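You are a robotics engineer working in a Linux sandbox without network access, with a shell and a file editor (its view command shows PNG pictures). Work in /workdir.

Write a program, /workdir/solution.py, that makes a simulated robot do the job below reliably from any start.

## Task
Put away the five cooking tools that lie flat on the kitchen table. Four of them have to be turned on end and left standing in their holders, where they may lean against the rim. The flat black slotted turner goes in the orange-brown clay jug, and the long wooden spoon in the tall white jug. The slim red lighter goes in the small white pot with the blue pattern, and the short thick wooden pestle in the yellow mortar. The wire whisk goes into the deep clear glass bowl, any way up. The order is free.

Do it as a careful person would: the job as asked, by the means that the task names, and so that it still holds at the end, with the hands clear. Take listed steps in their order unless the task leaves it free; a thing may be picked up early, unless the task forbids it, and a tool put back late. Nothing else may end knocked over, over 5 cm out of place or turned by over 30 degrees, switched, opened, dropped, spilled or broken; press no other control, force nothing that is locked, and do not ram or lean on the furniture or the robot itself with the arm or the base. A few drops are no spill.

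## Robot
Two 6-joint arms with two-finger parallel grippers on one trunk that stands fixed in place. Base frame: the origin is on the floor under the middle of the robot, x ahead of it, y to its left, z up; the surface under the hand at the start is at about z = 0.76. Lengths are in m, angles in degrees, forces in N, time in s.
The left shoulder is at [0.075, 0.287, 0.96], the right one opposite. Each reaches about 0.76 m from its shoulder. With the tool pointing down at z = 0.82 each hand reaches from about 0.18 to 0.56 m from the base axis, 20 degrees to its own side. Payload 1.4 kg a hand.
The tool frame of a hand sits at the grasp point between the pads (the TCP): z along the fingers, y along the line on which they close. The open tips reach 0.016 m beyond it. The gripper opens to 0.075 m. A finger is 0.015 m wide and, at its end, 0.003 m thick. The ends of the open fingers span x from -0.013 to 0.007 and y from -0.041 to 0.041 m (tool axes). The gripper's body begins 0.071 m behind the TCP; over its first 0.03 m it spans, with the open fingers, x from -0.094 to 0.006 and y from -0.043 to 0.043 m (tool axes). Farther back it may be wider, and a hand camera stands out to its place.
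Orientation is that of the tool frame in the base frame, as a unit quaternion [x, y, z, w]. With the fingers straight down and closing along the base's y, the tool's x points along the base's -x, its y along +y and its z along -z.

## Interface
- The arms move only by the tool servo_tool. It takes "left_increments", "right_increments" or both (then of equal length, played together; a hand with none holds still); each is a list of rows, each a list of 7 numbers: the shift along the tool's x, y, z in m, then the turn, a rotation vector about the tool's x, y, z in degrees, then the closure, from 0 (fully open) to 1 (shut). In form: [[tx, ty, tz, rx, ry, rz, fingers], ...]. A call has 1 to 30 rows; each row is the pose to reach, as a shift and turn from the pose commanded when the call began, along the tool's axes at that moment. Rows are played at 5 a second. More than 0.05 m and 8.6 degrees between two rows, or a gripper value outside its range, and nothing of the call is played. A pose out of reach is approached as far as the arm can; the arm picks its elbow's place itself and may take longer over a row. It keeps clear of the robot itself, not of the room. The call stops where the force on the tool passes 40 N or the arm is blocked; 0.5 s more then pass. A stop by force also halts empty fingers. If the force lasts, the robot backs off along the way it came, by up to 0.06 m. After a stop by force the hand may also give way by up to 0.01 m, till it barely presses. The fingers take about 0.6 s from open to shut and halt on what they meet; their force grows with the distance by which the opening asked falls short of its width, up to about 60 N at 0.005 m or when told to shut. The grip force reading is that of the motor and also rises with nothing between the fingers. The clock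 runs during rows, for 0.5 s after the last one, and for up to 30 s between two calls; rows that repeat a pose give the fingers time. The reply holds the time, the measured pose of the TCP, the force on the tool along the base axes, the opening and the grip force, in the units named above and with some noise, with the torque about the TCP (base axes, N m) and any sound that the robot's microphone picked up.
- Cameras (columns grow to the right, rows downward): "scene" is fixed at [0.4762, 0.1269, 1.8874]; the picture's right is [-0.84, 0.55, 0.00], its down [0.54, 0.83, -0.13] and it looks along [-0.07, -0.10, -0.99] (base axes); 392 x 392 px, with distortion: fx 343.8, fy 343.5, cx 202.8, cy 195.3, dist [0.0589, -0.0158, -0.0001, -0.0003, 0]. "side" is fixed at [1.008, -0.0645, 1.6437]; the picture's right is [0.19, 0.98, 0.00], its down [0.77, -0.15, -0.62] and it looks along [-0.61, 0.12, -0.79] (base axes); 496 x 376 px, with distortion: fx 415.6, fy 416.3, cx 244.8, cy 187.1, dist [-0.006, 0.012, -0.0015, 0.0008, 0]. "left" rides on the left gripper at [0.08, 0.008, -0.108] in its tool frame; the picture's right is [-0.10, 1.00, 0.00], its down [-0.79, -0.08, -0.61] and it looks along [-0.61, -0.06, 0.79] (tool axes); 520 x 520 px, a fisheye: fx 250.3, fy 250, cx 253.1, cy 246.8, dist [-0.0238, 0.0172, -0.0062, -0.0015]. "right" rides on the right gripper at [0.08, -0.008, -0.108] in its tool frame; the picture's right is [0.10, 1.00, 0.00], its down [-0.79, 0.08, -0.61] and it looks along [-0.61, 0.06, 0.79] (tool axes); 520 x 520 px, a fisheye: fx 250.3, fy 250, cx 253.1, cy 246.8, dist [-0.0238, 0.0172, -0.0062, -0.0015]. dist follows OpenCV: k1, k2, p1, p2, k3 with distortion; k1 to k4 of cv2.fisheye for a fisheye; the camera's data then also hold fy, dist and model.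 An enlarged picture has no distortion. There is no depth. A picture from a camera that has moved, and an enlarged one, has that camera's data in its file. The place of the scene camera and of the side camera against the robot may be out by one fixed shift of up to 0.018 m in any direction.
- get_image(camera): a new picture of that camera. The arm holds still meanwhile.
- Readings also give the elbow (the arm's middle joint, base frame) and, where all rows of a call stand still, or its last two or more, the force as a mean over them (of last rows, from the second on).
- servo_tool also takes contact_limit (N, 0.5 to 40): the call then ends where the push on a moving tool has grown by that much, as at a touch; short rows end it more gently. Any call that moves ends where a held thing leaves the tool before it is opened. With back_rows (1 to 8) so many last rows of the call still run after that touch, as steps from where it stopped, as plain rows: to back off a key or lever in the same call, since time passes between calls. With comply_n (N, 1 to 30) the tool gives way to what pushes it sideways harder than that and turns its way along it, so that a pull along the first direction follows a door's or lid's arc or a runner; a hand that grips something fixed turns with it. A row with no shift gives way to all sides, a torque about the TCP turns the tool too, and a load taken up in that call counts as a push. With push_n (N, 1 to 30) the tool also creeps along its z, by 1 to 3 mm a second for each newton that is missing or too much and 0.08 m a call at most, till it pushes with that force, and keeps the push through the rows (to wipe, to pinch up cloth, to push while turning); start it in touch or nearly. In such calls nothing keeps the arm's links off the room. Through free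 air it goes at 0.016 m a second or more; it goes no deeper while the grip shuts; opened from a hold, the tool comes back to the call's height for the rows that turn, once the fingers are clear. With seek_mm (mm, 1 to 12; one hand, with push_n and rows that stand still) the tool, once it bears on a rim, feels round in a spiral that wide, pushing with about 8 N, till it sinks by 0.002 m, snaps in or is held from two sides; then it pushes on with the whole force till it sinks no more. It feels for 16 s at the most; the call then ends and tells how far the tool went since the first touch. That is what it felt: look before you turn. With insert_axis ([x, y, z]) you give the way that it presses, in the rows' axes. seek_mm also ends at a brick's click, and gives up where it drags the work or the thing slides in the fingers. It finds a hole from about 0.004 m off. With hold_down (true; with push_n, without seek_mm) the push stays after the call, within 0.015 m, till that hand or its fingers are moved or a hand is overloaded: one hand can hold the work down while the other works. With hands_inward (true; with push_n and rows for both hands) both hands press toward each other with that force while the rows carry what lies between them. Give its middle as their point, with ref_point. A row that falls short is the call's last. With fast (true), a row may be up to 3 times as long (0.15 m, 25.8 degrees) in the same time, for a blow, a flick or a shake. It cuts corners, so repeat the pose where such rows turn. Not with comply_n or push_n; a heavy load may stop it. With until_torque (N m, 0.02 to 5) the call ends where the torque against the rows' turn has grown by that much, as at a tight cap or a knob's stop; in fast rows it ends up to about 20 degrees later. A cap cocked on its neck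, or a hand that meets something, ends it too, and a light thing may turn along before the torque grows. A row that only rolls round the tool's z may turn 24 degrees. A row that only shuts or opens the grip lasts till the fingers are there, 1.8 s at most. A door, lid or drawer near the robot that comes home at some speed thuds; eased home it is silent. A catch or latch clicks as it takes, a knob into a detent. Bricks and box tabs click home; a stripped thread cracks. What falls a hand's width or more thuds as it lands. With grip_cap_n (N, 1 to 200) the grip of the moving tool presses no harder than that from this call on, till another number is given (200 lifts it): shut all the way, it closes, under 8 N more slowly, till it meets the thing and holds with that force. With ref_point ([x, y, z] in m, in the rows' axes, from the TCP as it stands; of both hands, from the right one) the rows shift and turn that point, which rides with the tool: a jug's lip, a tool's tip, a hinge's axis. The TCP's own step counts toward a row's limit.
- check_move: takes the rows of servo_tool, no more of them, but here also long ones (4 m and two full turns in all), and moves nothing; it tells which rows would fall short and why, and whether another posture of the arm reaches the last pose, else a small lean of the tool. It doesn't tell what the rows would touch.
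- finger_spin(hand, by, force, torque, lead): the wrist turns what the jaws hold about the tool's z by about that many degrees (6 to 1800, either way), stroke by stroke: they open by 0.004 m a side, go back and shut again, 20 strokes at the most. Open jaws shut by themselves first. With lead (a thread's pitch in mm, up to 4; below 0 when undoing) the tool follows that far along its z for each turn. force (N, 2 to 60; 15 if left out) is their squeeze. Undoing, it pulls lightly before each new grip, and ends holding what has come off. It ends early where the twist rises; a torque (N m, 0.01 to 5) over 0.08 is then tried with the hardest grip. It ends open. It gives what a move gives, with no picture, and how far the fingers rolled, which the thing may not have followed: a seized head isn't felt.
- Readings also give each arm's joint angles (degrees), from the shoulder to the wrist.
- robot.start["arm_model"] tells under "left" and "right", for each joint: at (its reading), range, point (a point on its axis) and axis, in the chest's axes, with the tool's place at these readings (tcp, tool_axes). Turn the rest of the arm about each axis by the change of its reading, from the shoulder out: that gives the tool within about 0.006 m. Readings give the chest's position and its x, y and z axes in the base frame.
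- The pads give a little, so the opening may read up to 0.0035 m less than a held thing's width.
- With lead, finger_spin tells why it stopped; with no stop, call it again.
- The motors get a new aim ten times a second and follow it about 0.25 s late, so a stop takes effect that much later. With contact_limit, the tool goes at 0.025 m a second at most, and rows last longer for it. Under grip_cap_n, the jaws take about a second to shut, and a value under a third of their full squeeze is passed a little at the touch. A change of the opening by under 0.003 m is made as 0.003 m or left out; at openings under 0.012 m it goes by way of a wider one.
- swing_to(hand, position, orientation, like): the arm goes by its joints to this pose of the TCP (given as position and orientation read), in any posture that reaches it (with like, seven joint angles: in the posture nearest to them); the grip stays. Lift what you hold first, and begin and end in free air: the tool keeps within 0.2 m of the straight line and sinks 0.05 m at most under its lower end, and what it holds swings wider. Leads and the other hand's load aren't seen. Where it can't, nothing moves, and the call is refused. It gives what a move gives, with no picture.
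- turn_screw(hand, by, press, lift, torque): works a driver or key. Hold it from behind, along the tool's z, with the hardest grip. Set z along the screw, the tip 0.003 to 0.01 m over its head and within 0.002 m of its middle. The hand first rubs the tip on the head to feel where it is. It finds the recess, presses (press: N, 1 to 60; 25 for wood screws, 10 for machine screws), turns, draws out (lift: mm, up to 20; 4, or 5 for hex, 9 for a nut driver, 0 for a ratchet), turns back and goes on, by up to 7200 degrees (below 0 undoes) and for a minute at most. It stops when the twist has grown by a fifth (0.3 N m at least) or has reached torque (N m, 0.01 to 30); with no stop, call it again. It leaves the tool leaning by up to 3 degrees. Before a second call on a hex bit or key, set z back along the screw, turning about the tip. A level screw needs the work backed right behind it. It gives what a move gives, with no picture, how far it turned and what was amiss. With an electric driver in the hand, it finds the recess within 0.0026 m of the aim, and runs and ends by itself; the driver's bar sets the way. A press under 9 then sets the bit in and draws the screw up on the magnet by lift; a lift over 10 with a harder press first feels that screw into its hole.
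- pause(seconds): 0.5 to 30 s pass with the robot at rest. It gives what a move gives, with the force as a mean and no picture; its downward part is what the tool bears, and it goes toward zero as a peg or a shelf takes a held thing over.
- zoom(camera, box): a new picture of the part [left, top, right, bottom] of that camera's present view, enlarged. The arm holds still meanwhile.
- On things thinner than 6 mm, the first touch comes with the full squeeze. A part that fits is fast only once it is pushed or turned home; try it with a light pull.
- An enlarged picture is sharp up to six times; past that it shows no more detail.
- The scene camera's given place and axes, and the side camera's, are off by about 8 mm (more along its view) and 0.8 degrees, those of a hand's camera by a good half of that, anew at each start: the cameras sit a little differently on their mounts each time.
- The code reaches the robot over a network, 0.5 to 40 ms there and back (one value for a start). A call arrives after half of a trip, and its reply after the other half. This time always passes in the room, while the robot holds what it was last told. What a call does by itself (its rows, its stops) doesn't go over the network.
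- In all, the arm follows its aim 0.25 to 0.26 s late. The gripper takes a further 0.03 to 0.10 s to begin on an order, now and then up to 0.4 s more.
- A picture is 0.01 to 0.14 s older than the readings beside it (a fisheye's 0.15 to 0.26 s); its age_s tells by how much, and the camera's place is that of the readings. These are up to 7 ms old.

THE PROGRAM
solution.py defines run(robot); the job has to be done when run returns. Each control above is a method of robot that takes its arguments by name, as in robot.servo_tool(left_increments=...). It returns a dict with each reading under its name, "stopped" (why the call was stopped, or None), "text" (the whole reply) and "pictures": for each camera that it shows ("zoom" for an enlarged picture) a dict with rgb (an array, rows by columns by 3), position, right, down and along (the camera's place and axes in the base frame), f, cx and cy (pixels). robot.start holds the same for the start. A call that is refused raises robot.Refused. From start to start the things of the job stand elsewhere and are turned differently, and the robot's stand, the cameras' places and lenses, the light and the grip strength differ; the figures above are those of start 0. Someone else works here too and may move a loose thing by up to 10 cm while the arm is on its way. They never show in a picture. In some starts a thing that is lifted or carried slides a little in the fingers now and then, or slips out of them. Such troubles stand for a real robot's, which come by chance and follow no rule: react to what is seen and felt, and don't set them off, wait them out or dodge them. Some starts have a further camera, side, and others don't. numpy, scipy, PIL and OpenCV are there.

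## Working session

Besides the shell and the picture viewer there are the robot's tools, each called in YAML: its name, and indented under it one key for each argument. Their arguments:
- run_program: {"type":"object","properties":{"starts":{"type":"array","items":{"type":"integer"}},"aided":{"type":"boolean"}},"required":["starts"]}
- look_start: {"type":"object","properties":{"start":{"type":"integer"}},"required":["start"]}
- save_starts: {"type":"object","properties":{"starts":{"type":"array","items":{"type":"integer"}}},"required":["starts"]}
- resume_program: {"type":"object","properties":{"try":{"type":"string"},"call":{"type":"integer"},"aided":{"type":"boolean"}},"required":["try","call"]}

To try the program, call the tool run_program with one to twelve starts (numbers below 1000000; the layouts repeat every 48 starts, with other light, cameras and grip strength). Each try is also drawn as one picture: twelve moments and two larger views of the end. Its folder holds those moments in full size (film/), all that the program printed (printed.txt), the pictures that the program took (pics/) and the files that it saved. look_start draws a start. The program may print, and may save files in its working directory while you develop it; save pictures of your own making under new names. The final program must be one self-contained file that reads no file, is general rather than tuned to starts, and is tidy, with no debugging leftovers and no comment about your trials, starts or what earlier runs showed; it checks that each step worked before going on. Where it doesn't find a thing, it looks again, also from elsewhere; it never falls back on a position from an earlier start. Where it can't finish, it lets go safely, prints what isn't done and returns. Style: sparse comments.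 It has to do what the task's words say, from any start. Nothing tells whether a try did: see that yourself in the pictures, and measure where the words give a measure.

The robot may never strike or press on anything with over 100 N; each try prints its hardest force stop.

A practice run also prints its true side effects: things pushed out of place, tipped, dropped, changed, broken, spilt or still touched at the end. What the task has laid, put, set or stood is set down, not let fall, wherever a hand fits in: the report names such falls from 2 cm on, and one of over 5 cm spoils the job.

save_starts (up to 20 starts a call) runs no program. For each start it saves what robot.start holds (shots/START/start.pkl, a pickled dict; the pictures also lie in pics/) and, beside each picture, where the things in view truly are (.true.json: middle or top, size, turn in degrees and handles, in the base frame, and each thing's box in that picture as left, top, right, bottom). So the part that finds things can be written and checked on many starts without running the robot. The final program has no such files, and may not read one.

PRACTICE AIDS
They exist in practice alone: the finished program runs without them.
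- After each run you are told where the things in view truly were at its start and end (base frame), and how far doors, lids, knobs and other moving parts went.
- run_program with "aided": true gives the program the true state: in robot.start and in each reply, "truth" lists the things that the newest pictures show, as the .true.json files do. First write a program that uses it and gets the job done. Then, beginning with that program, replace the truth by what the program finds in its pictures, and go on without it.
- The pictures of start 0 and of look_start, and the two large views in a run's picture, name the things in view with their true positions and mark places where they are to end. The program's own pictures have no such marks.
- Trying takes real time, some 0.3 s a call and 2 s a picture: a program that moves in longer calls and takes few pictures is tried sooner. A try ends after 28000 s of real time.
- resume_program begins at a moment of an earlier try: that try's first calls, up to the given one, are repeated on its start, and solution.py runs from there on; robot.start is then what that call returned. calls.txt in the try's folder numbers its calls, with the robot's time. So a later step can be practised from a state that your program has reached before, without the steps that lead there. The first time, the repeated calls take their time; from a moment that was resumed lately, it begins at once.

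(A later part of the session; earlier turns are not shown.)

View /workdir/view/c.png

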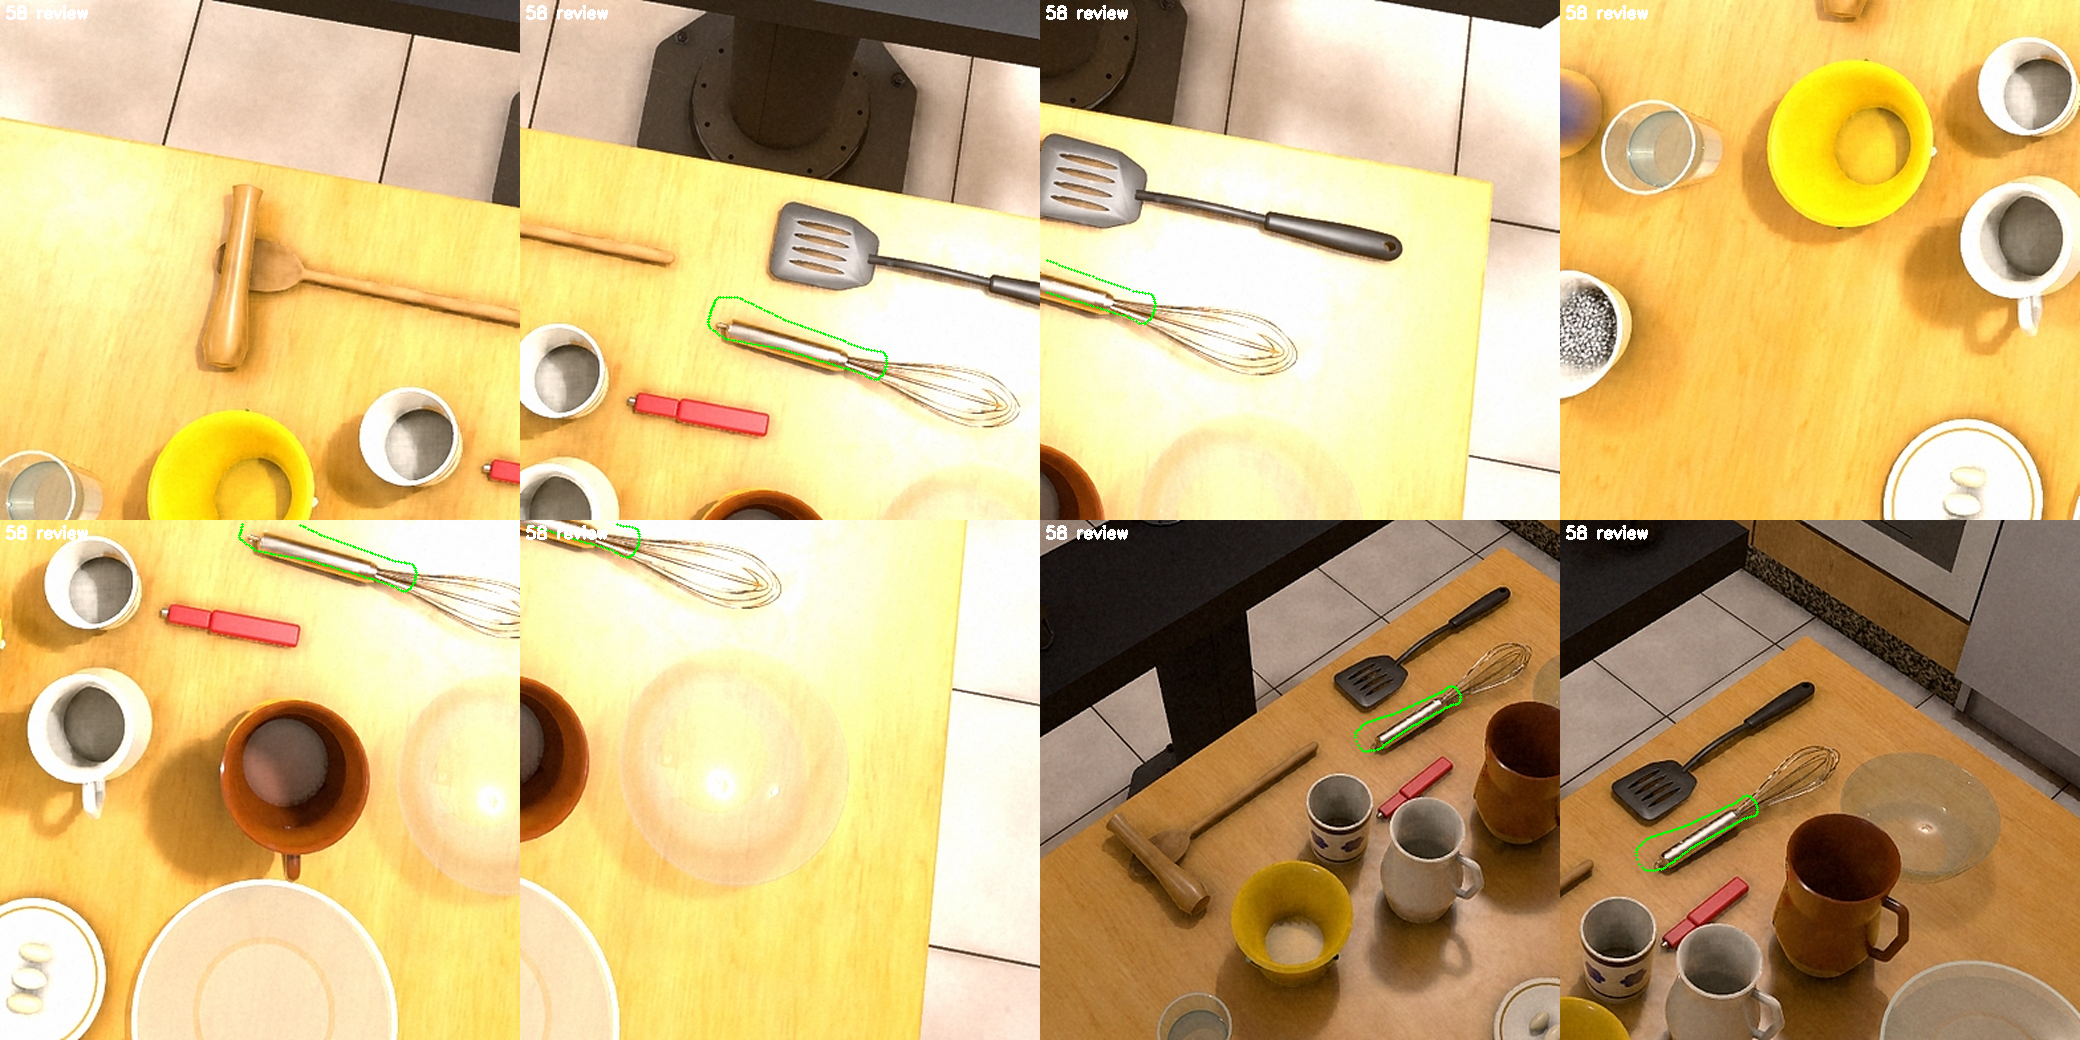

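```bash
cd /workdir/dev; wc -l src/*; cat src/a_base.py src/b_things.py src/c_vision.py
```

```text
  260 src/a_base.py
  210 src/b_things.py
  334 src/c_vision.py
  188 src/d_rig.py
   81 src/e_survey.py
  216 src/f_plan.py
  358 src/g_job.py
 1647 total
"""Puts five cooking tools away in their holders.

The outlines of known shapes are matched in the pictures of all cameras. The same matches calibrate the
cameras and the arms. Poses are 4 x 4 matrices in the base frame; joints are in degrees.
"""
import copy
import itertools
from collections import namedtuple

import cv2
import numpy as np
from scipy.spatial import ConvexHull
from scipy.spatial.transform import Rotation as Rot

TABLE = 0.76
UP = np.array([0.0, 0.0, 1.0])
ONE = np.float32(4096)


def metres(rows):
    return np.array(rows, float) / 1000


# Stations along each tool in mm: place, half width, half thickness, height of the middle as it lies.
TOOLS = {
    "pestle": metres([(0, 0, 0, 19), (1, 13, 13, 19), (3, 14.5, 14.5, 19), (20, 20, 20, 19), (40, 17.5, 17.5, 19),
                      (70, 13.2, 13.2, 19), (110, 12.2, 12.2, 19), (150, 11.2, 11.2, 19), (164, 14, 14, 19),
                      (168, 9, 9, 19), (170, 0, 0, 19)]),
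    "lighter": metres([(0, 0, 0, 6), (0.2, 9, 5, 6), (2, 11.4, 6.3, 6), (82, 11.4, 6.3, 6), (86, 9.4, 5.3, 6),
                       (123, 9.4, 5.3, 6), (124, 3.5, 3.5, 6), (131, 3.2, 3.2, 6), (132, 0, 0, 6)]),
    "whisk": metres([(0, 0, 0, 10), (1, 2, 2, 10), (10, 2, 2, 10), (12, 10, 10, 10), (120, 10.3, 10.3, 17.5),
                     (127, 6, 6, 18.5), (150, 8, 8, 21), (182, 14.6, 14.6, 23.5), (212, 23, 23, 25.5),
                     (242, 26.7, 26.7, 27.5), (265, 22, 22, 28), (280, 13.5, 13.5, 29), (289, 0, 0, 29)]),
    "spoon": metres([(0, 0, 0, 8.5), (2, 4.7, 4.7, 8.5), (6, 6.4, 6.4, 8.5), (212, 4.9, 4.9, 8), (220, 12, 5, 8),
                     (230, 19, 5, 8), (245, 23.5, 5, 8.5), (258, 24.4, 5, 9), (275, 22, 4, 9.5), (290, 13.5, 3, 10),
                     (299, 0, 0, 10.5)]),
    "turner": metres([(0, 0, 0, 8), (4, 9.5, 6, 8), (12, 12, 7.5, 8), (45, 12.4, 7.5, 9), (80, 10.4, 7, 9.5),
                      (121, 8, 6, 12), (123, 4.3, 4, 12), (170, 4.4, 4, 15.5), (227, 4.5, 4, 7), (228, 20, 2, 4),
                      (233, 25, 2, 3.5), (257, 36.8, 2, 2), (316, 38.5, 2, 9), (324, 33.7, 2, 10), (327, 25, 2, 10.5),
                      (327.2, 0, 0, 10.5)]),
}
# Outer wall of each vessel in mm: height, radius. A cup is any small vessel that isn't part of the job.
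VESSELS = {
    "mortar": metres([(0, 43.5), (25, 47), (50, 54), (70, 61), (86.5, 65)]),
    "pot": metres([(0, 34), (10, 37), (95.5, 39)]),
    "bowl": metres([(0, 40), (18, 62), (34, 75), (50, 82), (70.5, 92)]),
    "white jug": metres([(0, 40), (25, 45.5), (48, 49.5), (90, 42), (125, 36), (152, 40.5)]),
    "clay jug": metres([(0, 43), (20, 52), (55, 55.5), (100, 49), (135, 52), (166, 56)]),
    "cup": metres([(0, 31), (95, 38)]),
}
# Middle line of the jugs' handles in mm: radius, height.
HANDLES = {
    "white jug": metres([(37, 128), (60, 127), (72, 102), (66, 70), (49, 56)]),
    "clay jug": metres([(54, 138), (68, 136), (78, 108), (75, 76), (58, 62)]),
}
HANDLE_RADIUS = 0.005
# Each tool's holder, in the order of work.
HOLDERS = {"pestle": "mortar", "whisk": "bowl", "lighter": "pot", "spoon": "white jug", "turner": "clay jug"}
# A way to stand a tool: the station of its foot, how far that is from the holder's axis and above the table (mm), the
# leans to let go at and the lean at rest, the stations where it may be gripped (the best first), and a cost.
Stand = namedtuple("Stand", "foot out up leans rest stations cost")
STANDS = {
    "pestle": [Stand(0, 4, 18, (22, 8), 29, (130, 115, 145), 0)],
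    "whisk": [Stand(0, -50, 26, (64, 56, 49), 67, (108, 90), 0)],
    "lighter": [Stand(0, -5, 7, (11,), 22, (112, 118), 0), Stand(132, -5, 6, (11,), 25, (20, 14), 0.7)],
    "spoon": [Stand(0, -8, 6, (9,), 17, (185, 172, 198), 0)],
    "turner": [Stand(0, -8, 7, (12,), 21, (195, 205), 0)],
}
# Stations where a tool may be gripped to shift it on the table, the best first.
SHIFT_STATIONS = {"pestle": (75, 95, 115, 55), "whisk": (105, 85, 60, 35), "lighter": (55, 35, 75, 18, 105),
                  "spoon": (170, 140, 195, 100, 60), "turner": (105, 80, 150, 190, 50)}
# Colour against the table's, as logarithms of red over green, green over blue, and green; then how far each may stray.
WHITE = (-0.2, -0.4, 0.25, 0.1, 0.22, 0.8)
TINTS = {"pestle": (0.01, 0.02, -0.05, 0.09, 0.28, 0.6), "spoon": (0.01, -0.03, 0, 0.08, 0.24, 0.6),
         "turner": (-0.14, -0.32, -0.6, 0.14, 0.28, 0.5), "whisk": (-0.08, -0.16, 0.1, 0.18, 0.42, 0.5),
         "lighter": (0.8, -0.48, -0.7, 0.5, 0.25, 1), "mortar": (-0.04, 0.85, 0.3, 0.12, 0.65, 1),
         "clay jug": (0.3, 0.08, -0.6, 0.2, 0.5, 1), "bowl": (-0.09, -0.19, 0.1, 0.12, 0.25, 0.6),
         "pot": WHITE, "white jug": WHITE, "cup": (-0.2, -0.4, 0, 0.3, 0.5, 3)}
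# Wood hardly differs from the table, so its edge is told from a shadow's by the colours across it: the share
# of that cue, and the weights of log red, green and blue at TAPS outside the edge.
TAPS = metres([-6, -3, 0, 3, 6])
WOODEN = {
    "pestle": (0.3, [(0.7, -4.4, 3.1), (9.5, -2.1, -4.7), (2.9, -4.2, 1.9), (-8.2, 2.4, 0.7), (-4.9, 8.3, -1)]),
    "spoon": (0.55, [(8.3, -6.1, -0.1), (10.5, -15.2, 6.2), (-2.6, -3.6, 0.8), (-10.7, 14.5, -4.4), (-5.5, 10.4, -2.5)]),
}
# Two edges of an open finger as its own camera sees them, in the tool frame.
FINGER_EDGES = [metres([(3.7, 40.7, 15.9), (3.7, 41.3, 13.2), (3.7, 43.8, -1.3), (3.7, 45.9, -11.6), (3.7, 63.9, -55)]),
                metres([(-10.3, 38.7, 15.2), (-13.4, 38.7, 12.1), (-24.5, 38.7, -1.3), (-36, 38.7, -21.9)])]
# Balls that fill the hand, in the tool frame: x, y, z, radius. A finger's y counts from its pad.
FINGER_BALLS = metres([(1, 2, 12, 4), (-7, 2, 11, 4), (0, 3, 1, 6), (-16, 3, 0, 5), (-1, 5, -14, 8), (-27, 4, -14, 6),
                       (-2, 11, -31, 10), (-22, 10, -32, 10), (-43, 8, -32, 8), (-4, 14, -50, 13), (-30, 14, -50, 13),
                       (-57, 13, -49, 12), (-83, 14, -58, 12)])
PALM_BALLS = metres([(x, y, -71, 17) for x in (-78, -44, -6) for y in (-30, 0, 30)]
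                    + [(-44, 0, -98, 30), (-44, 0, -126, 30), (-78, 0, -88, 17), (86, 0, -113, 20)]
                    + [(x, 0, -113, 8) for x in (0, 18, 36, 54)])
# Corners of what a finger and half the palm hide from their camera.
FINGER_HULL = metres([(4, -1, 17), (4, 4, 17), (-11, -1, 16), (-40, -1, -20), (-83, -1, -55), (-83, 20, -55), (4, 27, -55)])
PALM_HULL = metres([(4, 60, -69), (-94, 45, -55), (4, 45, -85), (-14, 35, -140)])
# Balls that fill an arm: the shares of the vectors that Chain.forward gives in the centre, and the radius.
UPPER_BALLS = np.array([(1 - t, t, 0, 0, 0, 0, 0, 0.05) for t in np.linspace(0, 1, 5)]
                       + [(0, 1 - t, t, 0, 0, 0, 0, 0.04) for t in np.linspace(0.17, 0.83, 5)])
WRIST_BALLS = np.array([(0, 0, 1, 0, 0, 0, 0, 0.045)] + [(0, 0, 0, 1, *ball) for ball in metres(
    [(0, 0, 0, 34), (-35, 0, 25, 30), (0, 0, 35, 31), (0, 0, 60, 31)]
    + [(19 * np.cos(t), 19 * np.sin(t), 81, 13) for t in np.radians(np.arange(0, 360, 60))])])
LINK_BALLS = np.r_[UPPER_BALLS, WRIST_BALLS]
OPEN = 0.075
PARK = np.array([-75, 0, 85, 65, 90, 0])
SURVEY = np.array([(-10, -20, 108, 55, 50, -35), (-4, -8, 102, 69, 83, -2), (19, 8, 89, 66, 90, -72),
                   (50, 21, 67, 70, 123, 53), (26, 14, 78, 39, 95, 4), (21, 16, 79, 63, 87, 84)])


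def unit(v):
    v = np.asarray(v, float)
    return v / (np.linalg.norm(v, axis=-1, keepdims=True) + 1e-12)


def dot(a, b):
    return (a * b).sum(-1)


def level(angle):
    angle = np.asarray(angle, float)
    return np.stack([np.cos(angle), np.sin(angle), 0 * angle], -1)


def pose(p=(0, 0, 0), R=np.eye(3)):
    p = np.asarray(p, float)
    M = np.zeros(np.broadcast_shapes(p.shape[:-1], R.shape[:-2]) + (4, 4))
    M[..., :3, :3], M[..., :3, 3], M[..., 3, 3] = R, p, 1
    return M


def turn(vector):
    vector = np.asarray(vector, float)
    return Rot.from_rotvec(vector.reshape(-1, 3)).as_matrix().reshape(vector.shape + (3,))


def axes(x, z):
    """The rotation with this x axis whose z axis is nearest to z."""
    x, z = np.broadcast_arrays(unit(x), z)
    y = unit(np.cross(z, x))
    return np.stack([x, y, np.cross(x, y)], -1)


def step(twist, pivot=np.zeros(3)):
    """The motion of a twist: a rotation vector about the pivot, then a shift."""
    R = turn(twist[..., :3])
    return pose(twist[..., 3:] + pivot - R @ pivot, R)


def raised(M, height):
    return pose(np.multiply.outer(height, UP)) @ M


def twist_of(M):
    return np.r_[Rot.from_matrix(M[:3, :3]).as_rotvec(), M[:3, 3]]


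def inverse(M):
    R = np.swapaxes(M[..., :3, :3], -1, -2)
    return pose(-(R @ M[..., :3, 3:])[..., 0], R)


def carry(M, points):
    return points @ np.swapaxes(M[..., :3, :3], -1, -2) + M[..., None, :3, 3]


def spaced(rows, gap, columns=3):
    """Evenly spaced rows along a polyline."""
    arc = np.r_[0, np.cumsum(np.linalg.norm(np.diff(rows[:, :columns], axis=0), axis=1))]
    at = np.linspace(0, arc[-1], int(arc[-1] / gap) + 2)
    return np.stack([np.interp(at, arc, column) for column in rows.T], -1)


def segments(lines):
    """Middles and directions of the pieces of polylines."""
    lines = np.asarray(lines)
    return (lines[:, 1:] + lines[:, :-1]).reshape(-1, 3) / 2, unit(np.diff(lines, axis=1)).reshape(-1, 3)


def joined(pairs):
    return tuple(np.concatenate(part) for part in zip(*pairs))


def combinations(*values):
    return [grid.ravel() for grid in np.meshgrid(*values, indexing="ij")]


def lattice(corner, cell, size, z):
    x, y = (low + cell * np.arange(count) for low, count in zip(corner, size))
    return np.stack(np.broadcast_arrays(x[None], y[:, None], z), -1)


def spread(degrees, millimetres):
    """The standard deviations of a twist."""
    return np.r_[np.radians(np.broadcast_to(degrees, 3)), np.broadcast_to(millimetres, 3) / 1000]


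class Unknown:
    """A few numbers to be estimated, which are expected to be near zero."""

    def __init__(self, sigma):
        self.sigma = np.asarray(sigma, float) + 1e-7
        self.x = np.zeros(len(self.sigma))


class Chain:
    """Closed-form kinematics of one arm. Its joints: yaw, shoulder, elbow, pitch, bend, roll."""

    def __init__(self, model, chest):
        point = np.array(model["point"]) + chest
        self.side = -np.sign(model["axis"][0][2])
        self.limits = np.delete(np.array(model["range"]), 2, 0)
        self.base = np.r_[point[0, :2], point[1, 2]]
        self.offset = np.linalg.norm(point[1] - self.base)
        self.upper = np.linalg.norm(point[3] - point[1])
        self.fore = np.linalg.norm(point[4] - point[3])
        self.crook = np.radians(model["at"][1] + model["at"][3]) - np.arccos((point[4, 2] - point[3, 2]) / self.fore)
        bend_axis = np.array(model["axis"][5])
        wrist = point[5] + bend_axis * dot(point[4] - point[5], bend_axis)
        self.link = np.linalg.norm(wrist - point[4])
        self.tool = np.array(model["tool_axes"]) @ (np.array(model["tcp"]) + chest - wrist) * [1, 0, 1]

    def forward(self, q):
        """The tool's pose; then shoulder, elbow, pitch joint and wrist, and the wrist's axes ahead, across and over."""
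        q = np.radians(q)
        out = level(-self.side * q[..., 0])

        def way(angle):
            return np.sin(angle)[..., None] * out + np.cos(angle)[..., None] * UP

        shoulder = self.base + self.offset * out
        elbow = shoulder + self.upper * way(q[..., 1])
        knuckle = elbow + self.fore * way(q[..., 1] + q[..., 2] - self.crook)
        pitch = q[..., 1] + q[..., 2] + q[..., 3]
        wrist = knuckle + self.link * way(pitch)
        bend, roll = self.side * (q[..., 4:5] - np.pi / 2), -self.side * q[..., 5:6]
        z = np.cos(bend) * way(pitch) + np.sin(bend) * np.cross(UP, out)
        under = way(pitch + np.pi / 2)
        R = axes(np.cos(roll) * under + np.sin(roll) * np.cross(z, under), z)
        vectors = [shoulder, elbow, knuckle, wrist, way(pitch), np.cross(UP, out), -under]
        return pose(wrist + R @ self.tool, R), np.stack(vectors, -2)

    def inverse(self, M):
        """The joints for a pose, and by how many degrees the arm is short of being stretched straight."""
        wrist = M[..., :3, 3] - M[..., :3, :3] @ self.tool - self.base
        out = unit(wrist * [1, 1, 0])
        x, z = M[..., :3, 0], M[..., :3, 2]
        pitch = np.arctan2(dot(z, out), z[..., 2]) % (2 * np.pi)
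        bend = np.arcsin(np.clip(dot(z, np.cross(UP, out)), -1, 1))
        under = np.cos(pitch)[..., None] * out - np.sin(pitch)[..., None] * UP
        roll = np.arctan2(dot(x, np.cross(z, under)), dot(x, under))
        r = dot(wrist, out) - self.offset - self.link * np.sin(pitch)
        h = wrist[..., 2] - self.link * np.cos(pitch)
        fold = np.arccos(np.clip((r * r + h * h - self.upper ** 2 - self.fore ** 2) / (2 * self.upper * self.fore), -1, 1))
        shoulder = np.arctan2(r, h) - np.arctan2(self.fore * np.sin(fold), self.upper + self.fore * np.cos(fold))
        elbow = fold + self.crook
        q = [-self.side * np.arctan2(out[..., 1], out[..., 0]), shoulder, elbow, pitch - shoulder - elbow,
             np.pi / 2 + self.side * bend, -self.side * roll]
        return np.degrees(np.stack(q, -1)), np.degrees(fold)


class Thing:
    """Something on the table. Its x axis runs along a tool, or from a vessel's axis to its handle."""
    lying = faint = False

    def __init__(self, name, M):
        self.name, self.M = name, M

    def moved(self, M):
        return type(self)(self.name, M)

    @property
    def middle(self):
        return carry(self.M, self.centre[None])[0]

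    def outline(self, eye):
        """Points and tangents of the outline as seen from eye."""
        points, tangents = self.own_outline(carry(inverse(self.M), eye[None])[0])
        return carry(self.M, points), tangents @ self.M[:3, :3].T


class Tool(Thing):
    """A tool. Its stations run from 0 at the handle's end, or the pestle's thick end, to its length."""

    def __init__(self, name, M):
        super().__init__(name, M)
        self.shape = TOOLS[name]
        self.length = self.shape[-1, 0]
        self.centre = self.axis_at(self.length / 2)
        self.slack = spread((0, 1.5, 1.5), (6, 4, 2)) if name == "pestle" else spread((2, 0.2, 1.5), (6, 4, 0.5))

    @property
    def lying(self):
        return self.skin()[:, 2].max() < TABLE + 0.045

    @property
    def faint(self):
        return self.name in WOODEN and self.lying

    def axis_at(self, s):
        s = np.asarray(s, float)
        return np.stack([s, 0 * s, np.interp(s, self.shape[:, 0], self.shape[:, 3])], -1)

    def upright(self, holder, stand, lean, way, roll):
        """Poses with the foot in a holder, for each lean, direction of lean and roll in degrees."""
        lean, way, roll = np.radians([lean, way, roll])
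        x = np.sin(lean)[:, None] * level(way) + np.cos(lean)[:, None] * UP
< truncated lines 318-533 >
...lf.M = self.given

    @property
    def eye(self):
        return self.M[:3, 3]

    def project(self, points):
        q = (points - self.eye) @ self.M[:3, :3]
        r = np.hypot(q[..., 0], q[..., 1]) + 1e-9
        if self.model == "fisheye":
            t = np.minimum(np.arctan2(r, q[..., 2]), 1.3)
            t = t * np.polyval(np.r_[self.dist[::-1], 1], t * t)
        else:
            t = np.minimum(r / np.maximum(q[..., 2], 1e-3), 3)
            if self.model == "radial":
                t = t * np.polyval([self.dist[1], self.dist[0], 1], np.minimum(t * t, 1.5))
        return self.c + self.f * q[..., :2] * (t / r)[..., None]

    def normals(self, points, tangents):
        uv = self.project(points)
        return uv, unit(self.project(points + 1e-4 * tangents) - uv)[..., ::-1] * [-1, 1]


class View(Lens):
    """A picture. place(view) gives its camera's pose from the unknowns. Screens (balls) and loads may hide things."""

    def __init__(self, picture, place, unknowns, doubt, screens, loads):
        super().__init__(picture)
        self.rgb, self.valid = picture["rgb"], np.zeros(self.size[::-1], np.int16)
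        self.soft = packed(cv2.GaussianBlur(self.log, (0, 0), 0.7))
        tint = tint_of(self.soft / ONE)
        table = (np.abs(tint[..., :2] - (0.22, 0.55)) < (0.15, 0.3)).all(2)
        self.wood = np.float32(np.median(tint[table], 0) if table.mean() > 0.05 else (0.25, 0.5, 5))
        self.valid[3:-3, 3:-3] = ONE
        if self.model == "fisheye":
            v, u = np.indices(self.valid.shape)
            self.valid[np.hypot(u - self.c[0], v - self.c[1]) > 1.06 * self.f[0]] = 0
        self.place, self.error, self.screens, self.loads = place, Unknown(doubt), screens, loads
        self.unknowns, self.wooden, self.fields = unknowns + [self.error], None, {}
        self.update()

    def update(self):
        self.M = self.place(self)

    @property
    def log(self):
        return np.log(np.float32(self.rgb) + 25)

    def tint(self, uv):
        return tint_of(sample(self.soft, uv)) - self.wood

    def field(self, wooden, blur):
        """The edge field. Only the sharp one and the two latest blurred ones are kept."""
        if wooden != self.wooden:
            self.wooden, self.fields = wooden, {0: packed(edge_field(self.log, wooden) * (self.valid > 0)[..., None])}
        if blur not in self.fields:
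            soft = cv2.GaussianBlur(self.fields[0] / ONE, (0, 0), blur) * np.sqrt(1 + blur * blur / 3)
            self.fields = {key: self.fields[key] for key in (0, list(self.fields)[-1])} | {blur: packed(soft)}
        return self.fields[blur]

    def shows(self, points, things, name):
        """Which points of the named thing are in sight."""
        seen = sample(self.valid, self.project(points)) > 0.99
        if seen.any():
            if self.screens:
                seen &= ~behind(points, self.eye, *self.screens)
            for other in without([*things, *self.loads], name):
                seen &= ~other.hides(points, self.eye)
        return seen

    def colours(self, points, things, name):
        return self.tint(self.project(points))[self.shows(points, things, name)]


class Sight:
    """The part of a thing's outline that a picture can show."""

    def __init__(self, view, thing, things=()):
        points, tangents = thing.outline(view.eye)
        seen = view.shows(points, things, thing.name)
        self.view, self.points, self.tangents = view, points[seen], tangents[seen]
        self.name, self.faint = thing.name, thing.faint

    def agreement(self, M=np.eye(4), blur=0):
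        """For each point, moved by M, how well an edge of the picture runs along its tangent: -1 to 1."""
        uv, normal = self.view.normals(carry(M, self.points), self.tangents @ np.swapaxes(M[..., :3, :3], -1, -2))
        value = dot(sample(self.view.field(self.faint, blur), uv), doubled(normal))
        if not self.faint:
            return value
        across = normal * self.view.f[0] / np.linalg.norm(self.points - self.view.eye, axis=1)[:, None]
        return blend(self.name, value, lambda tap: sample(self.view.soft, uv + tap * across))

    def edges(self, reach):
        """Pixels from each point to the likeliest edge across it, a weight, and pixels per metre of shift."""
        view = self.view
        uv, normal = view.normals(self.points, self.tangents)
        gain = np.stack([dot(view.project(self.points + e) - uv, normal) for e in 1e-5 * np.eye(3)], -1) / 1e-5
        steps = np.arange(-np.ceil(reach) - 1, np.ceil(reach) + 1.1, 0.5)
        line = uv[:, None] + steps[:, None] * normal[:, None]
        along = normal[:, None, ::-1] * [1, -1]
        colour = sum(sample(view.soft, line + k * along) for k in (-1.5, 0, 1.5)) / 3
        size = np.sqrt((np.gradient(colour, 0.5, axis=1) ** 2).mean(2)) * (sample(view.valid, line) > 0.99)
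        left, mid, right = size[:, :-2], size[:, 1:-1], size[:, 2:]
        peak = (mid >= left) & (mid > right) & (np.minimum(left, right) > 0)
        merit = peak * mid / (mid + 0.03) * np.exp(-(steps[1:-1] / reach) ** 2)
        best = np.arange(len(uv)), merit.argmax(1)
        bow = np.minimum(left[best] + right[best] - 2 * mid[best], -1e-9)
        offset = steps[1:-1][best[1]] + 0.25 * np.clip((left[best] - right[best]) / bow, -2, 2)
        return offset, merit[best] ** 2 / (1 + (2 * offset / reach) ** 2), gain


def match(thing, views, things=()):
    """How well the worse half of a thing's outline agrees with the pictures, and how many points they show."""
    sights = [Sight(view, thing, things) for view in views]
    values = np.concatenate([sight.agreement() for sight in sights])
    half = np.concatenate([sight.tangents @ thing.M[:3, 0] > 0 for sight in sights])
    return min(values[part].sum() / (part.sum() + 12) for part in (half, ~half)), len(values)


def resemblance(thing, views, things=()):
    """How much a thing's place in the pictures looks like it, by outline and colour."""
    colours = np.concatenate([view.colours(thing.skin(), things, thing.name) for view in views])
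    score = match(thing, views, things)[0] * min(1, 0.3 + likeness(colours, thing.name).sum() / (len(colours) + 1))
    if thing.name in ("pot", "white jug"):
        wall = np.concatenate([view.colours(thing.flank(view.eye), things, thing.name) for view in views])
        if len(wall) > 40:
            blue, dark = np.mean(wall[:, 1] < -0.6), np.median(wall[:, 2]) < -0.3
            score *= (0.6 if (0.03 < blue < 0.3) != (thing.name == "pot") else 1) * (0.6 if dark else 1)
    return score


def climb(sights, motion, sigma, count=1000, blurs=(3, 2, 1, 0.6)):
    """Random search for the x whose motion(x) lays the sights on edges."""
    random = np.random.default_rng(0)
    best = np.zeros((1, len(sigma)))
    for k, blur in enumerate(blurs):
        x = best[random.integers(len(best), size=count)] + random.normal(size=(count, len(sigma))) * sigma * 0.35 ** k
        x = np.r_[best, x]
        M = motion(x)
        score = sum(sight.agreement(M, blur).sum(1) for sight in sights if len(sight.points))
        best = x[np.argsort(0.15 * ((x / (sigma + 1e-9)) ** 2).sum(1) - score)[:max(1, 24 >> 2 * k)]]
    return best[0]


def fit(views, things, free, unknowns=(), reaches=(4, 3, 2, 2, 1.5)):
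    """Adjusts the things in free (name: spread) and the unknowns till outlines lie on edges."""
    shifts = {name: Unknown(sigma) for name, sigma in free.items()}
    start = {thing.name: thing.M for thing in things if thing.name in free}
    unknowns = list(unknowns) + list(shifts.values())
    ends = np.cumsum([0] + [len(u.x) for u in unknowns])
    column = dict(zip(unknowns, ends))

    def placed(thing):
        return start[thing.name] @ step(shifts[thing.name].x, thing.centre)

    def jacobian(place, own):
        J, back = np.zeros((6, ends[-1])), inverse(place())
        for u in own:
            for k in range(len(u.x) if u in column else 0):
                u.x[k] += 1e-5
                J[:, column[u] + k] = twist_of(place() @ back) / 1e-5
                u.x[k] -= 1e-5
        return J

    for reach in reaches:
        for view in views:
            view.update()
        firm = np.concatenate([u.sigma ** -2 / (1 + ((u.x / u.sigma) ** 2).sum() / 20) for u in unknowns])
        H, g = np.diag(firm), -firm * np.concatenate([u.x for u in unknowns])
        moves = {t.name: jacobian(lambda: placed(t), [shifts[t.name]]) if t.name in free else 0 for t in things}
        for view in views:
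            camera = jacobian(lambda: view.place(view), view.unknowns)
            for thing in things if camera.any() else [thing for thing in things if thing.name in free]:
                sight = Sight(view, thing, things)
                if len(sight.points) > 5 and not thing.faint:
                    offset, weight, gain = sight.edges(reach)
                    weight = weight / (3 + dot(gain, gain) * 0.002 ** 2)
                    rows = np.c_[np.cross(sight.points, gain), gain] @ (moves[thing.name] - camera)
                    H += rows.T @ (weight[:, None] * rows)
                    g += rows.T @ (weight * offset)
        change = np.linalg.solve(H, g)
        for u in unknowns:
            u.x += change[column[u]:column[u] + len(u.x)]
        for thing in things:
            if thing.name in free:
                thing.M = placed(thing)
    for view in views:
        view.update()


class Map:
    """The pictures laid out on a level plane at some height above the table."""
    CELL, BINS, MARGIN, FULL = 0.0016, 24, 115, 256
    CORNER, SIZE = np.array([0.14, -0.62]), (480, 775)

    def __init__(self, views, name, things=()):
        self.name, self.things = name, things
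        height = VESSELS[name][-1, 0] if name in VESSELS else TOOLS[name][:, 3].mean()
        grid = lattice(self.CORNER + 2 * self.CELL, 5 * self.CELL, np.array(self.SIZE) // 5, TABLE + height)
        coarse = grid.reshape(-1, 3)
        free = np.all([thing.gap(coarse) > 0.006 for thing in footing(things) if not thing.faint], 0)
        field, log, total = (np.zeros(self.SIZE[::-1] + (depth,), np.float32) for depth in (2, 3, 1))
        for view in views:
            way = view.eye - coarse
            detail = np.clip(view.f[0] * self.CELL * way[:, 2] / dot(way, way), 0, 0.7) ** 2
            weight = free * detail * np.clip(4 * unit(way)[:, 2] - 2.4, 0, 1) * view.shows(coarse, things, name)
            uv, weight = (cv2.resize(np.float32(image), self.SIZE) for image in (view.project(grid), weight.reshape(len(grid), -1)))
            weight *= cv2.erode(sample(view.valid, uv), np.ones((9, 9)))
            gate = weight * (0.2 + 0.8 * cv2.dilate(likeness(view.tint(uv), name), np.ones((5, 5))))
            warped = sample(packed(view.log), uv)
            field += gate[..., None] * edge_field(warped, name in WOODEN)
            log += weight[..., None] * warped
            total += weight[..., None]
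        field, log = (cv2.GaussianBlur(image / (total + 1e-3), (0, 0), 1.1) for image in (field, log))
        known = cv2.erode(np.float32(total[..., 0] > 0.02), np.ones((9, 9)))
        self.layers = []
        for way in np.float32(level(np.arange(self.BINS) * 2 * np.pi / self.BINS)[:, :2]):
            layer = field @ doubled(way)
            if name in WOODEN:
                layer = known * blend(name, layer, lambda tap: cv2.warpAffine(log, np.c_[np.eye(2), -way * tap / self.CELL], self.SIZE))
            self.layers.append(np.pad(packed(layer, self.FULL), self.MARGIN))

    def response(self, points, tangents):
        cells = np.round(points[:, :2] / self.CELL).astype(int) + self.MARGIN
        bins = np.round(np.arctan2(-tangents[:, 0], tangents[:, 1]) * self.BINS / (2 * np.pi)).astype(int) % self.BINS
        columns, rows = self.SIZE
        total = np.zeros((rows, columns), np.int16)
        for (j, i), k in zip(cells, bins):
            total += self.layers[k][i:i + rows, j:j + columns]
        return total / np.float32(self.FULL * len(cells))

    def peaks(self, model, points, tangents, count):
        half = tangents @ model.M[:3, 0] > 0
        response = np.minimum(*(self.response(points[part], tangents[part]) for part in (half, ~half)))
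        rows, columns = np.nonzero((response >= cv2.dilate(response, np.ones((15, 15), np.uint8))) & (response > 0.03))
        scores, places = response[rows, columns], self.CORNER + self.CELL * np.c_[columns, rows]
        return [(scores[k], model.moved(pose(np.r_[places[k], TABLE]) @ model.M)) for k in np.argsort(-scores)[:count]]

    def candidates(self, count, table):
        found, kept = [], []
        if self.name in VESSELS:
            model, out = Vessel(self.name, pose()), level(np.linspace(0, 2 * np.pi, 96, endpoint=False))
            found = self.peaks(model, model.rim * out, np.cross(UP, out), 3 * count)
        else:
            tool = Tool(self.name, pose())
            for yaw in np.linspace(0, 2 * np.pi, int(tool.length * 330), endpoint=False):
                model = tool.moved(pose(R=turn(yaw * UP)) @ pose(-tool.centre * [1, 1, 0]))
                found += self.peaks(model, *(part[::2] for part in model.outline(10 * UP)), 6)
        for _, thing in sorted(found, key=lambda pair: -pair[0]):
            new = all(np.linalg.norm(thing.middle - t.middle) > 0.015 or dot(thing.M[:3, 0], t.M[:3, 0]) < 0.9 for t in kept)
            if new and len(kept) < count and table.inset(thing.middle) > -0.02 and has_room(thing, self.things):
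                kept.append(thing)
        return kept


class Table:
    """The table top, as far as the pictures show it."""
    CELL, CORNER, REACH = 0.005, (0.1, -0.7), 0.78

    def __init__(self, views):
        points = lattice(self.CORNER, self.CELL, (180, 280), TABLE)
        votes = np.zeros(points.shape[:2])
        for view in views:
            uv = view.project(points)
            tint = view.tint(uv)
            wood = ((tint > (-0.1, -0.22, -0.55)) & (tint < (0.12, 0.3, 0.6))).all(2)
            votes += (sample(view.valid, uv) > 0.99) * (unit(view.eye - points)[..., 2] > 0.5) * (wood - 0.55)
        wood = cv2.morphologyEx(np.uint8(votes > 0), cv2.MORPH_OPEN, np.ones((4, 4)))
        _, labels, stats, _ = cv2.connectedComponentsWithStats(wood, connectivity=4)
        top = labels == 1 + stats[1:, cv2.CC_STAT_AREA].argmax()
        sides = ConvexHull(points[top][:, :2]).equations
        self.sides = np.r_[sides[(sides[:, 0] < -0.9) | (sides[:, 1] > 0.9)], [(1, 0, -self.REACH)]]
        self.room = packed(cv2.distanceTransform(np.uint8(top), cv2.DIST_L2, 3) * self.CELL)

    def bare(self, points):
        """How far the points are from where the pictures show anything but the table top."""
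        return sample(self.room, (points[..., :2] - self.CORNER) / self.CELL)

    def inset(self, points):
        """How far the points are within the near and the left edge, and within reach."""
        return -(points[..., :2] @ self.sides[:, :2].T + self.sides[:, 2]).max(-1, initial=-1)
```

```bash
cd /workdir/dev; cat src/b_things.py; sed -n 1,16p src/c_vision.py
```

```text
class Thing:
    """Something on the table. Its x axis runs along a tool, or from a vessel's axis to its handle."""
    lying = faint = False

    def __init__(self, name, M):
        self.name, self.M = name, M

    def moved(self, M):
        return type(self)(self.name, M)

    @property
    def middle(self):
        return carry(self.M, self.centre[None])[0]

    def outline(self, eye):
        """Points and tangents of the outline as seen from eye."""
        points, tangents = self.own_outline(carry(inverse(self.M), eye[None])[0])
        return carry(self.M, points), tangents @ self.M[:3, :3].T


class Tool(Thing):
    """A tool. Its stations run from 0 at the handle's end, or the pestle's thick end, to its length."""

    def __init__(self, name, M):
        super().__init__(name, M)
        self.shape = TOOLS[name]
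        self.length = self.shape[-1, 0]
        self.centre = self.axis_at(self.length / 2)
        self.slack = spread((0, 1.5, 1.5), (6, 4, 2)) if name == "pestle" else spread((2, 0.2, 1.5), (6, 4, 0.5))

    @property
    def lying(self):
        return self.skin()[:, 2].max() < TABLE + 0.045

    @property
    def faint(self):
        return self.name in WOODEN and self.lying

    def axis_at(self, s):
        s = np.asarray(s, float)
        return np.stack([s, 0 * s, np.interp(s, self.shape[:, 0], self.shape[:, 3])], -1)

    def upright(self, holder, stand, lean, way, roll):
        """Poses with the foot in a holder, for each lean, direction of lean and roll in degrees."""
        lean, way, roll = np.radians([lean, way, roll])
        x = np.sin(lean)[:, None] * level(way) + np.cos(lean)[:, None] * UP
        at = holder.M[:3, 3] + (stand.out * level(way) + stand.up * UP) / 1000
        end = pose(self.axis_at(stand.foot / 1000), turn(np.pi * UP * (stand.foot > 0)))
        return pose(at, axes(x, UP) @ turn(roll[:, None] * [1, 0, 0])) @ inverse(end)

    def pivoted(self, angle):
        """A load, turned between the fingers."""
        return self.moved(pose(R=turn([0, angle, 0])) @ self.M)

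    def crosswise(self, limit):
        """A load, turned between the fingers till it is within so many degrees of square to them."""
        swing, limit = np.arctan2(-self.M[0, 2], -self.M[2, 2]), np.radians(limit)
        return self.pivoted(np.clip(swing, -limit, limit) - swing)

    def width_at(self, s):
        return 2 * np.interp(s, self.shape[:, 0], self.shape[:, 1])

    def own_outline(self, eye):
        gap = self.length / 60
        s, a, b, _ = spaced(self.shape, gap, 2).T + 1e-5
        way = (eye - self.axis_at(s)) / np.c_[a, a, b]
        cosine = (1 + way[:, 0] * np.gradient(a, s)) / np.hypot(way[:, 1], way[:, 2])
        aside, toward = np.arccos(np.clip(cosine, -1, 1)), np.unwrap(np.arctan2(way[:, 2], way[:, 1]))
        _, s, a, b, aside, toward = spaced(np.c_[b * aside, s, a, b, aside, toward], gap, 3).T
        sides = [self.axis_at(s) + np.c_[0 * s, a * np.cos(t), b * np.sin(t)] for t in (toward - aside, toward + aside)]
        points, tangents = segments([sides[1], sides[0][::-1]])
        grazed = np.sin(aside[1:]) + np.sin(aside[:-1]) > 0.01
        centres, radii = self.own_balls()
        seen = np.r_[grazed, grazed[::-1]] & ~behind(points, eye, centres, radii - 0.003)
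        return points[seen], tangents[seen]

    def skin(self):
        return carry(self.M, self.axis_at(np.linspace(0.03, 0.97, 30) * self.length))

    def own_balls(self):
        s = np.linspace(0.006, self.length - 0.006, int(self.length / 0.012))
        a, b = (np.interp(s, self.shape[:, 0], self.shape[:, k]) for k in (1, 2))
        radius = np.minimum(np.maximum(b, np.minimum(a, 0.007)), np.minimum(s, self.length - s))
        middle, out = self.axis_at(s), (a - radius)[:, None] * [0, 1, 0]
        wide = a - radius > 0.003
        return joined([(middle, radius), ((middle + out)[wide], radius[wide]), ((middle - out)[wide], radius[wide])])

    def balls(self):
        points, radii = self.own_balls()
        return carry(self.M, points), radii

    def hides(self, points, eye):
        return behind(points, eye, *self.balls())

    def distance(self, points):
        return ball_distance(points, *self.balls())

    def gap(self, points):
        """The distance as seen from above."""
        centres, radii = self.balls()
        return ball_distance(points * [1, 1, 0], centres * [1, 1, 0], radii)


class Vessel(Thing):
    slack = spread((0, 0, 3), (5, 5, 0))

    def __init__(self, name, M):
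        super().__init__(name, M)
        self.wall = VESSELS[name]
        self.height, self.rim = self.wall[-1]
        self.centre = self.height * UP
        self.handle = np.insert(spaced(HANDLES[name], 0.008), 1, 0, 1) if name in HANDLES else np.zeros((0, 3))

    def covers(self, points, eye):
        """Which points the wall hides. Nothing shows in the dark of the clay jug."""
        z = np.linspace(0, self.height, 14)
        t = (z - points[:, 2:]) / (eye[2] - points[:, 2:] + 1e-9)
        xy = points[:, None, :2] + t[..., None] * (eye - points)[:, None, :2]
        within = np.linalg.norm(xy, axis=-1) < np.interp(z, *self.wall.T) - 0.002
        inside = np.hypot(*points.T[:2]) < np.interp(points[:, 2], *self.wall.T, right=0) - 0.005
        return ((within != (inside & (self.name != "clay jug"))[:, None]) & (t > 0) & (t < 1)).any(1)

    def hides(self, points, eye):
        if self.name == "bowl":
            return np.zeros(len(points), bool)
        own = inverse(self.M)
        return self.covers(carry(own, points), carry(own, eye[None])[0])

    def skin(self):
        return carry(self.M, self.centre + (self.rim - 0.008) * level(np.linspace(0, 2 * np.pi, 30)))

    def flank(self, eye):
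        """Points of the outer wall that face the eye."""
        way = eye - self.middle
        angle, z = combinations(np.linspace(-0.9, 0.9, 9), np.linspace(0.02, 0.07, 6))
        points = np.interp(z, *self.wall.T)[:, None] * level(angle + np.arctan2(way[1], way[0])) + z[:, None] * UP
        return self.M[:3, 3] + points[:len(points) if unit(way)[2] < 0.93 else 1]

    def own_outline(self, eye):
        out = level(np.linspace(0, 2 * np.pi, 64, endpoint=False))
        parts = []
        z = np.linspace(0.008, self.height - 0.008, 18)
        r = np.interp(z, *self.wall.T)
        slope = np.gradient(r, z)
        c = (r + slope * (eye[2] - z)) / np.hypot(*eye[:2])
        z, r, slope, c = (v[np.abs(c) < 0.8] for v in (z, r, slope, c))
        for sign in (1, -1):
            side = level(np.arctan2(eye[1], eye[0]) + sign * np.arccos(c))
            parts.append((r[:, None] * side + z[:, None] * UP, unit(UP + slope[:, None] * side)))
        if len(self.handle):
            side = HANDLE_RADIUS * unit(np.cross(np.gradient(self.handle, axis=0), eye - self.handle))
            parts.append(segments([self.handle + side, self.handle - side]))
        points, tangents = joined(parts)
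        seen = ~self.covers(points, eye)
        return joined([(self.centre + self.rim * out, np.cross(UP, out)), (points[seen], tangents[seen])])

    def gap(self, points):
        return np.linalg.norm((points - self.middle)[..., :2], axis=-1) - self.wall[0, 1]

    def contains(self, tool):
        foot = min(tool.skin(), key=lambda point: point[2])
        return not tool.lying and foot[2] < self.middle[2] - 0.02 and np.linalg.norm((foot - self.middle)[:2]) < self.rim

    def distance(self, points):
        own = (points - self.M[:3, 3]) @ self.M[:3, :3]
        r, z = np.hypot(own[..., 0], own[..., 1]), own[..., 2]
        wall = np.abs(r - np.interp(z, *self.wall.T) + 0.0025)
        distance = np.hypot(wall, np.maximum(z - self.height, 0)) - 0.0025
        if len(self.handle):
            distance = np.minimum(distance, ball_distance(own, self.handle, np.full(len(self.handle), 0.007)))
        return distance


def without(things, *names):
    return [thing for thing in things if thing.name not in names]


def footing(things):
    return [thing for thing in things if thing.lying or thing.name in VESSELS]


def overlap(thing, others):
    """The share of a thing that lies where others are."""
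    return np.mean(np.any([other.gap(thing.skin()) < 0.008 for other in others], 0))


def has_room(thing, others):
    within = any(vessel.gap(thing.skin()).min() < -0.015 for vessel in without(others, *TOOLS))
    return not within and overlap(thing, footing(others)) < 0.45


def ball_distance(points, centres, radii):
    """From points to a cluster of balls; only a lower bound where that is far."""
    middle = centres.mean(0)
    distance = np.linalg.norm(points - middle, axis=-1) - (np.linalg.norm(centres - middle, axis=1) + radii).max()
    near = distance < 0.04
    close = points[near] - middle
    squares = dot(close, close)[:, None] - 2 * close @ (centres - middle).T + dot(centres - middle, centres - middle)
    distance[near] = (np.sqrt(np.maximum(squares, 0)) - radii).min(1)
    return distance


def behind(points, eye, centres, radii):
    """Which points lie behind one of the balls."""
    way, centres = points - eye, centres - eye
    along = unit(way) @ centres.T
    between = (along > 0.03) & (along < np.linalg.norm(way, axis=1)[:, None])
    return (between & (dot(centres, centres) - along ** 2 < radii ** 2)).any(1)


def packed(image, one=ONE):
    """A picture of short integers, which spares memory."""
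    return np.int16(np.rint(image * one))


def sample(image, uv):
    """The values of a packed picture at these pixels."""
    flat = uv.reshape(-1, 2).astype(np.float32)
    grid = np.resize(flat, (len(flat) // 1024 + 1, 1024, 2))
    values = cv2.remap(image, grid, None, cv2.INTER_LINEAR).reshape(-1, *image.shape[2:])
    return values[:len(flat)].reshape(uv.shape[:-1] + image.shape[2:]) / ONE


def doubled(normal):
```

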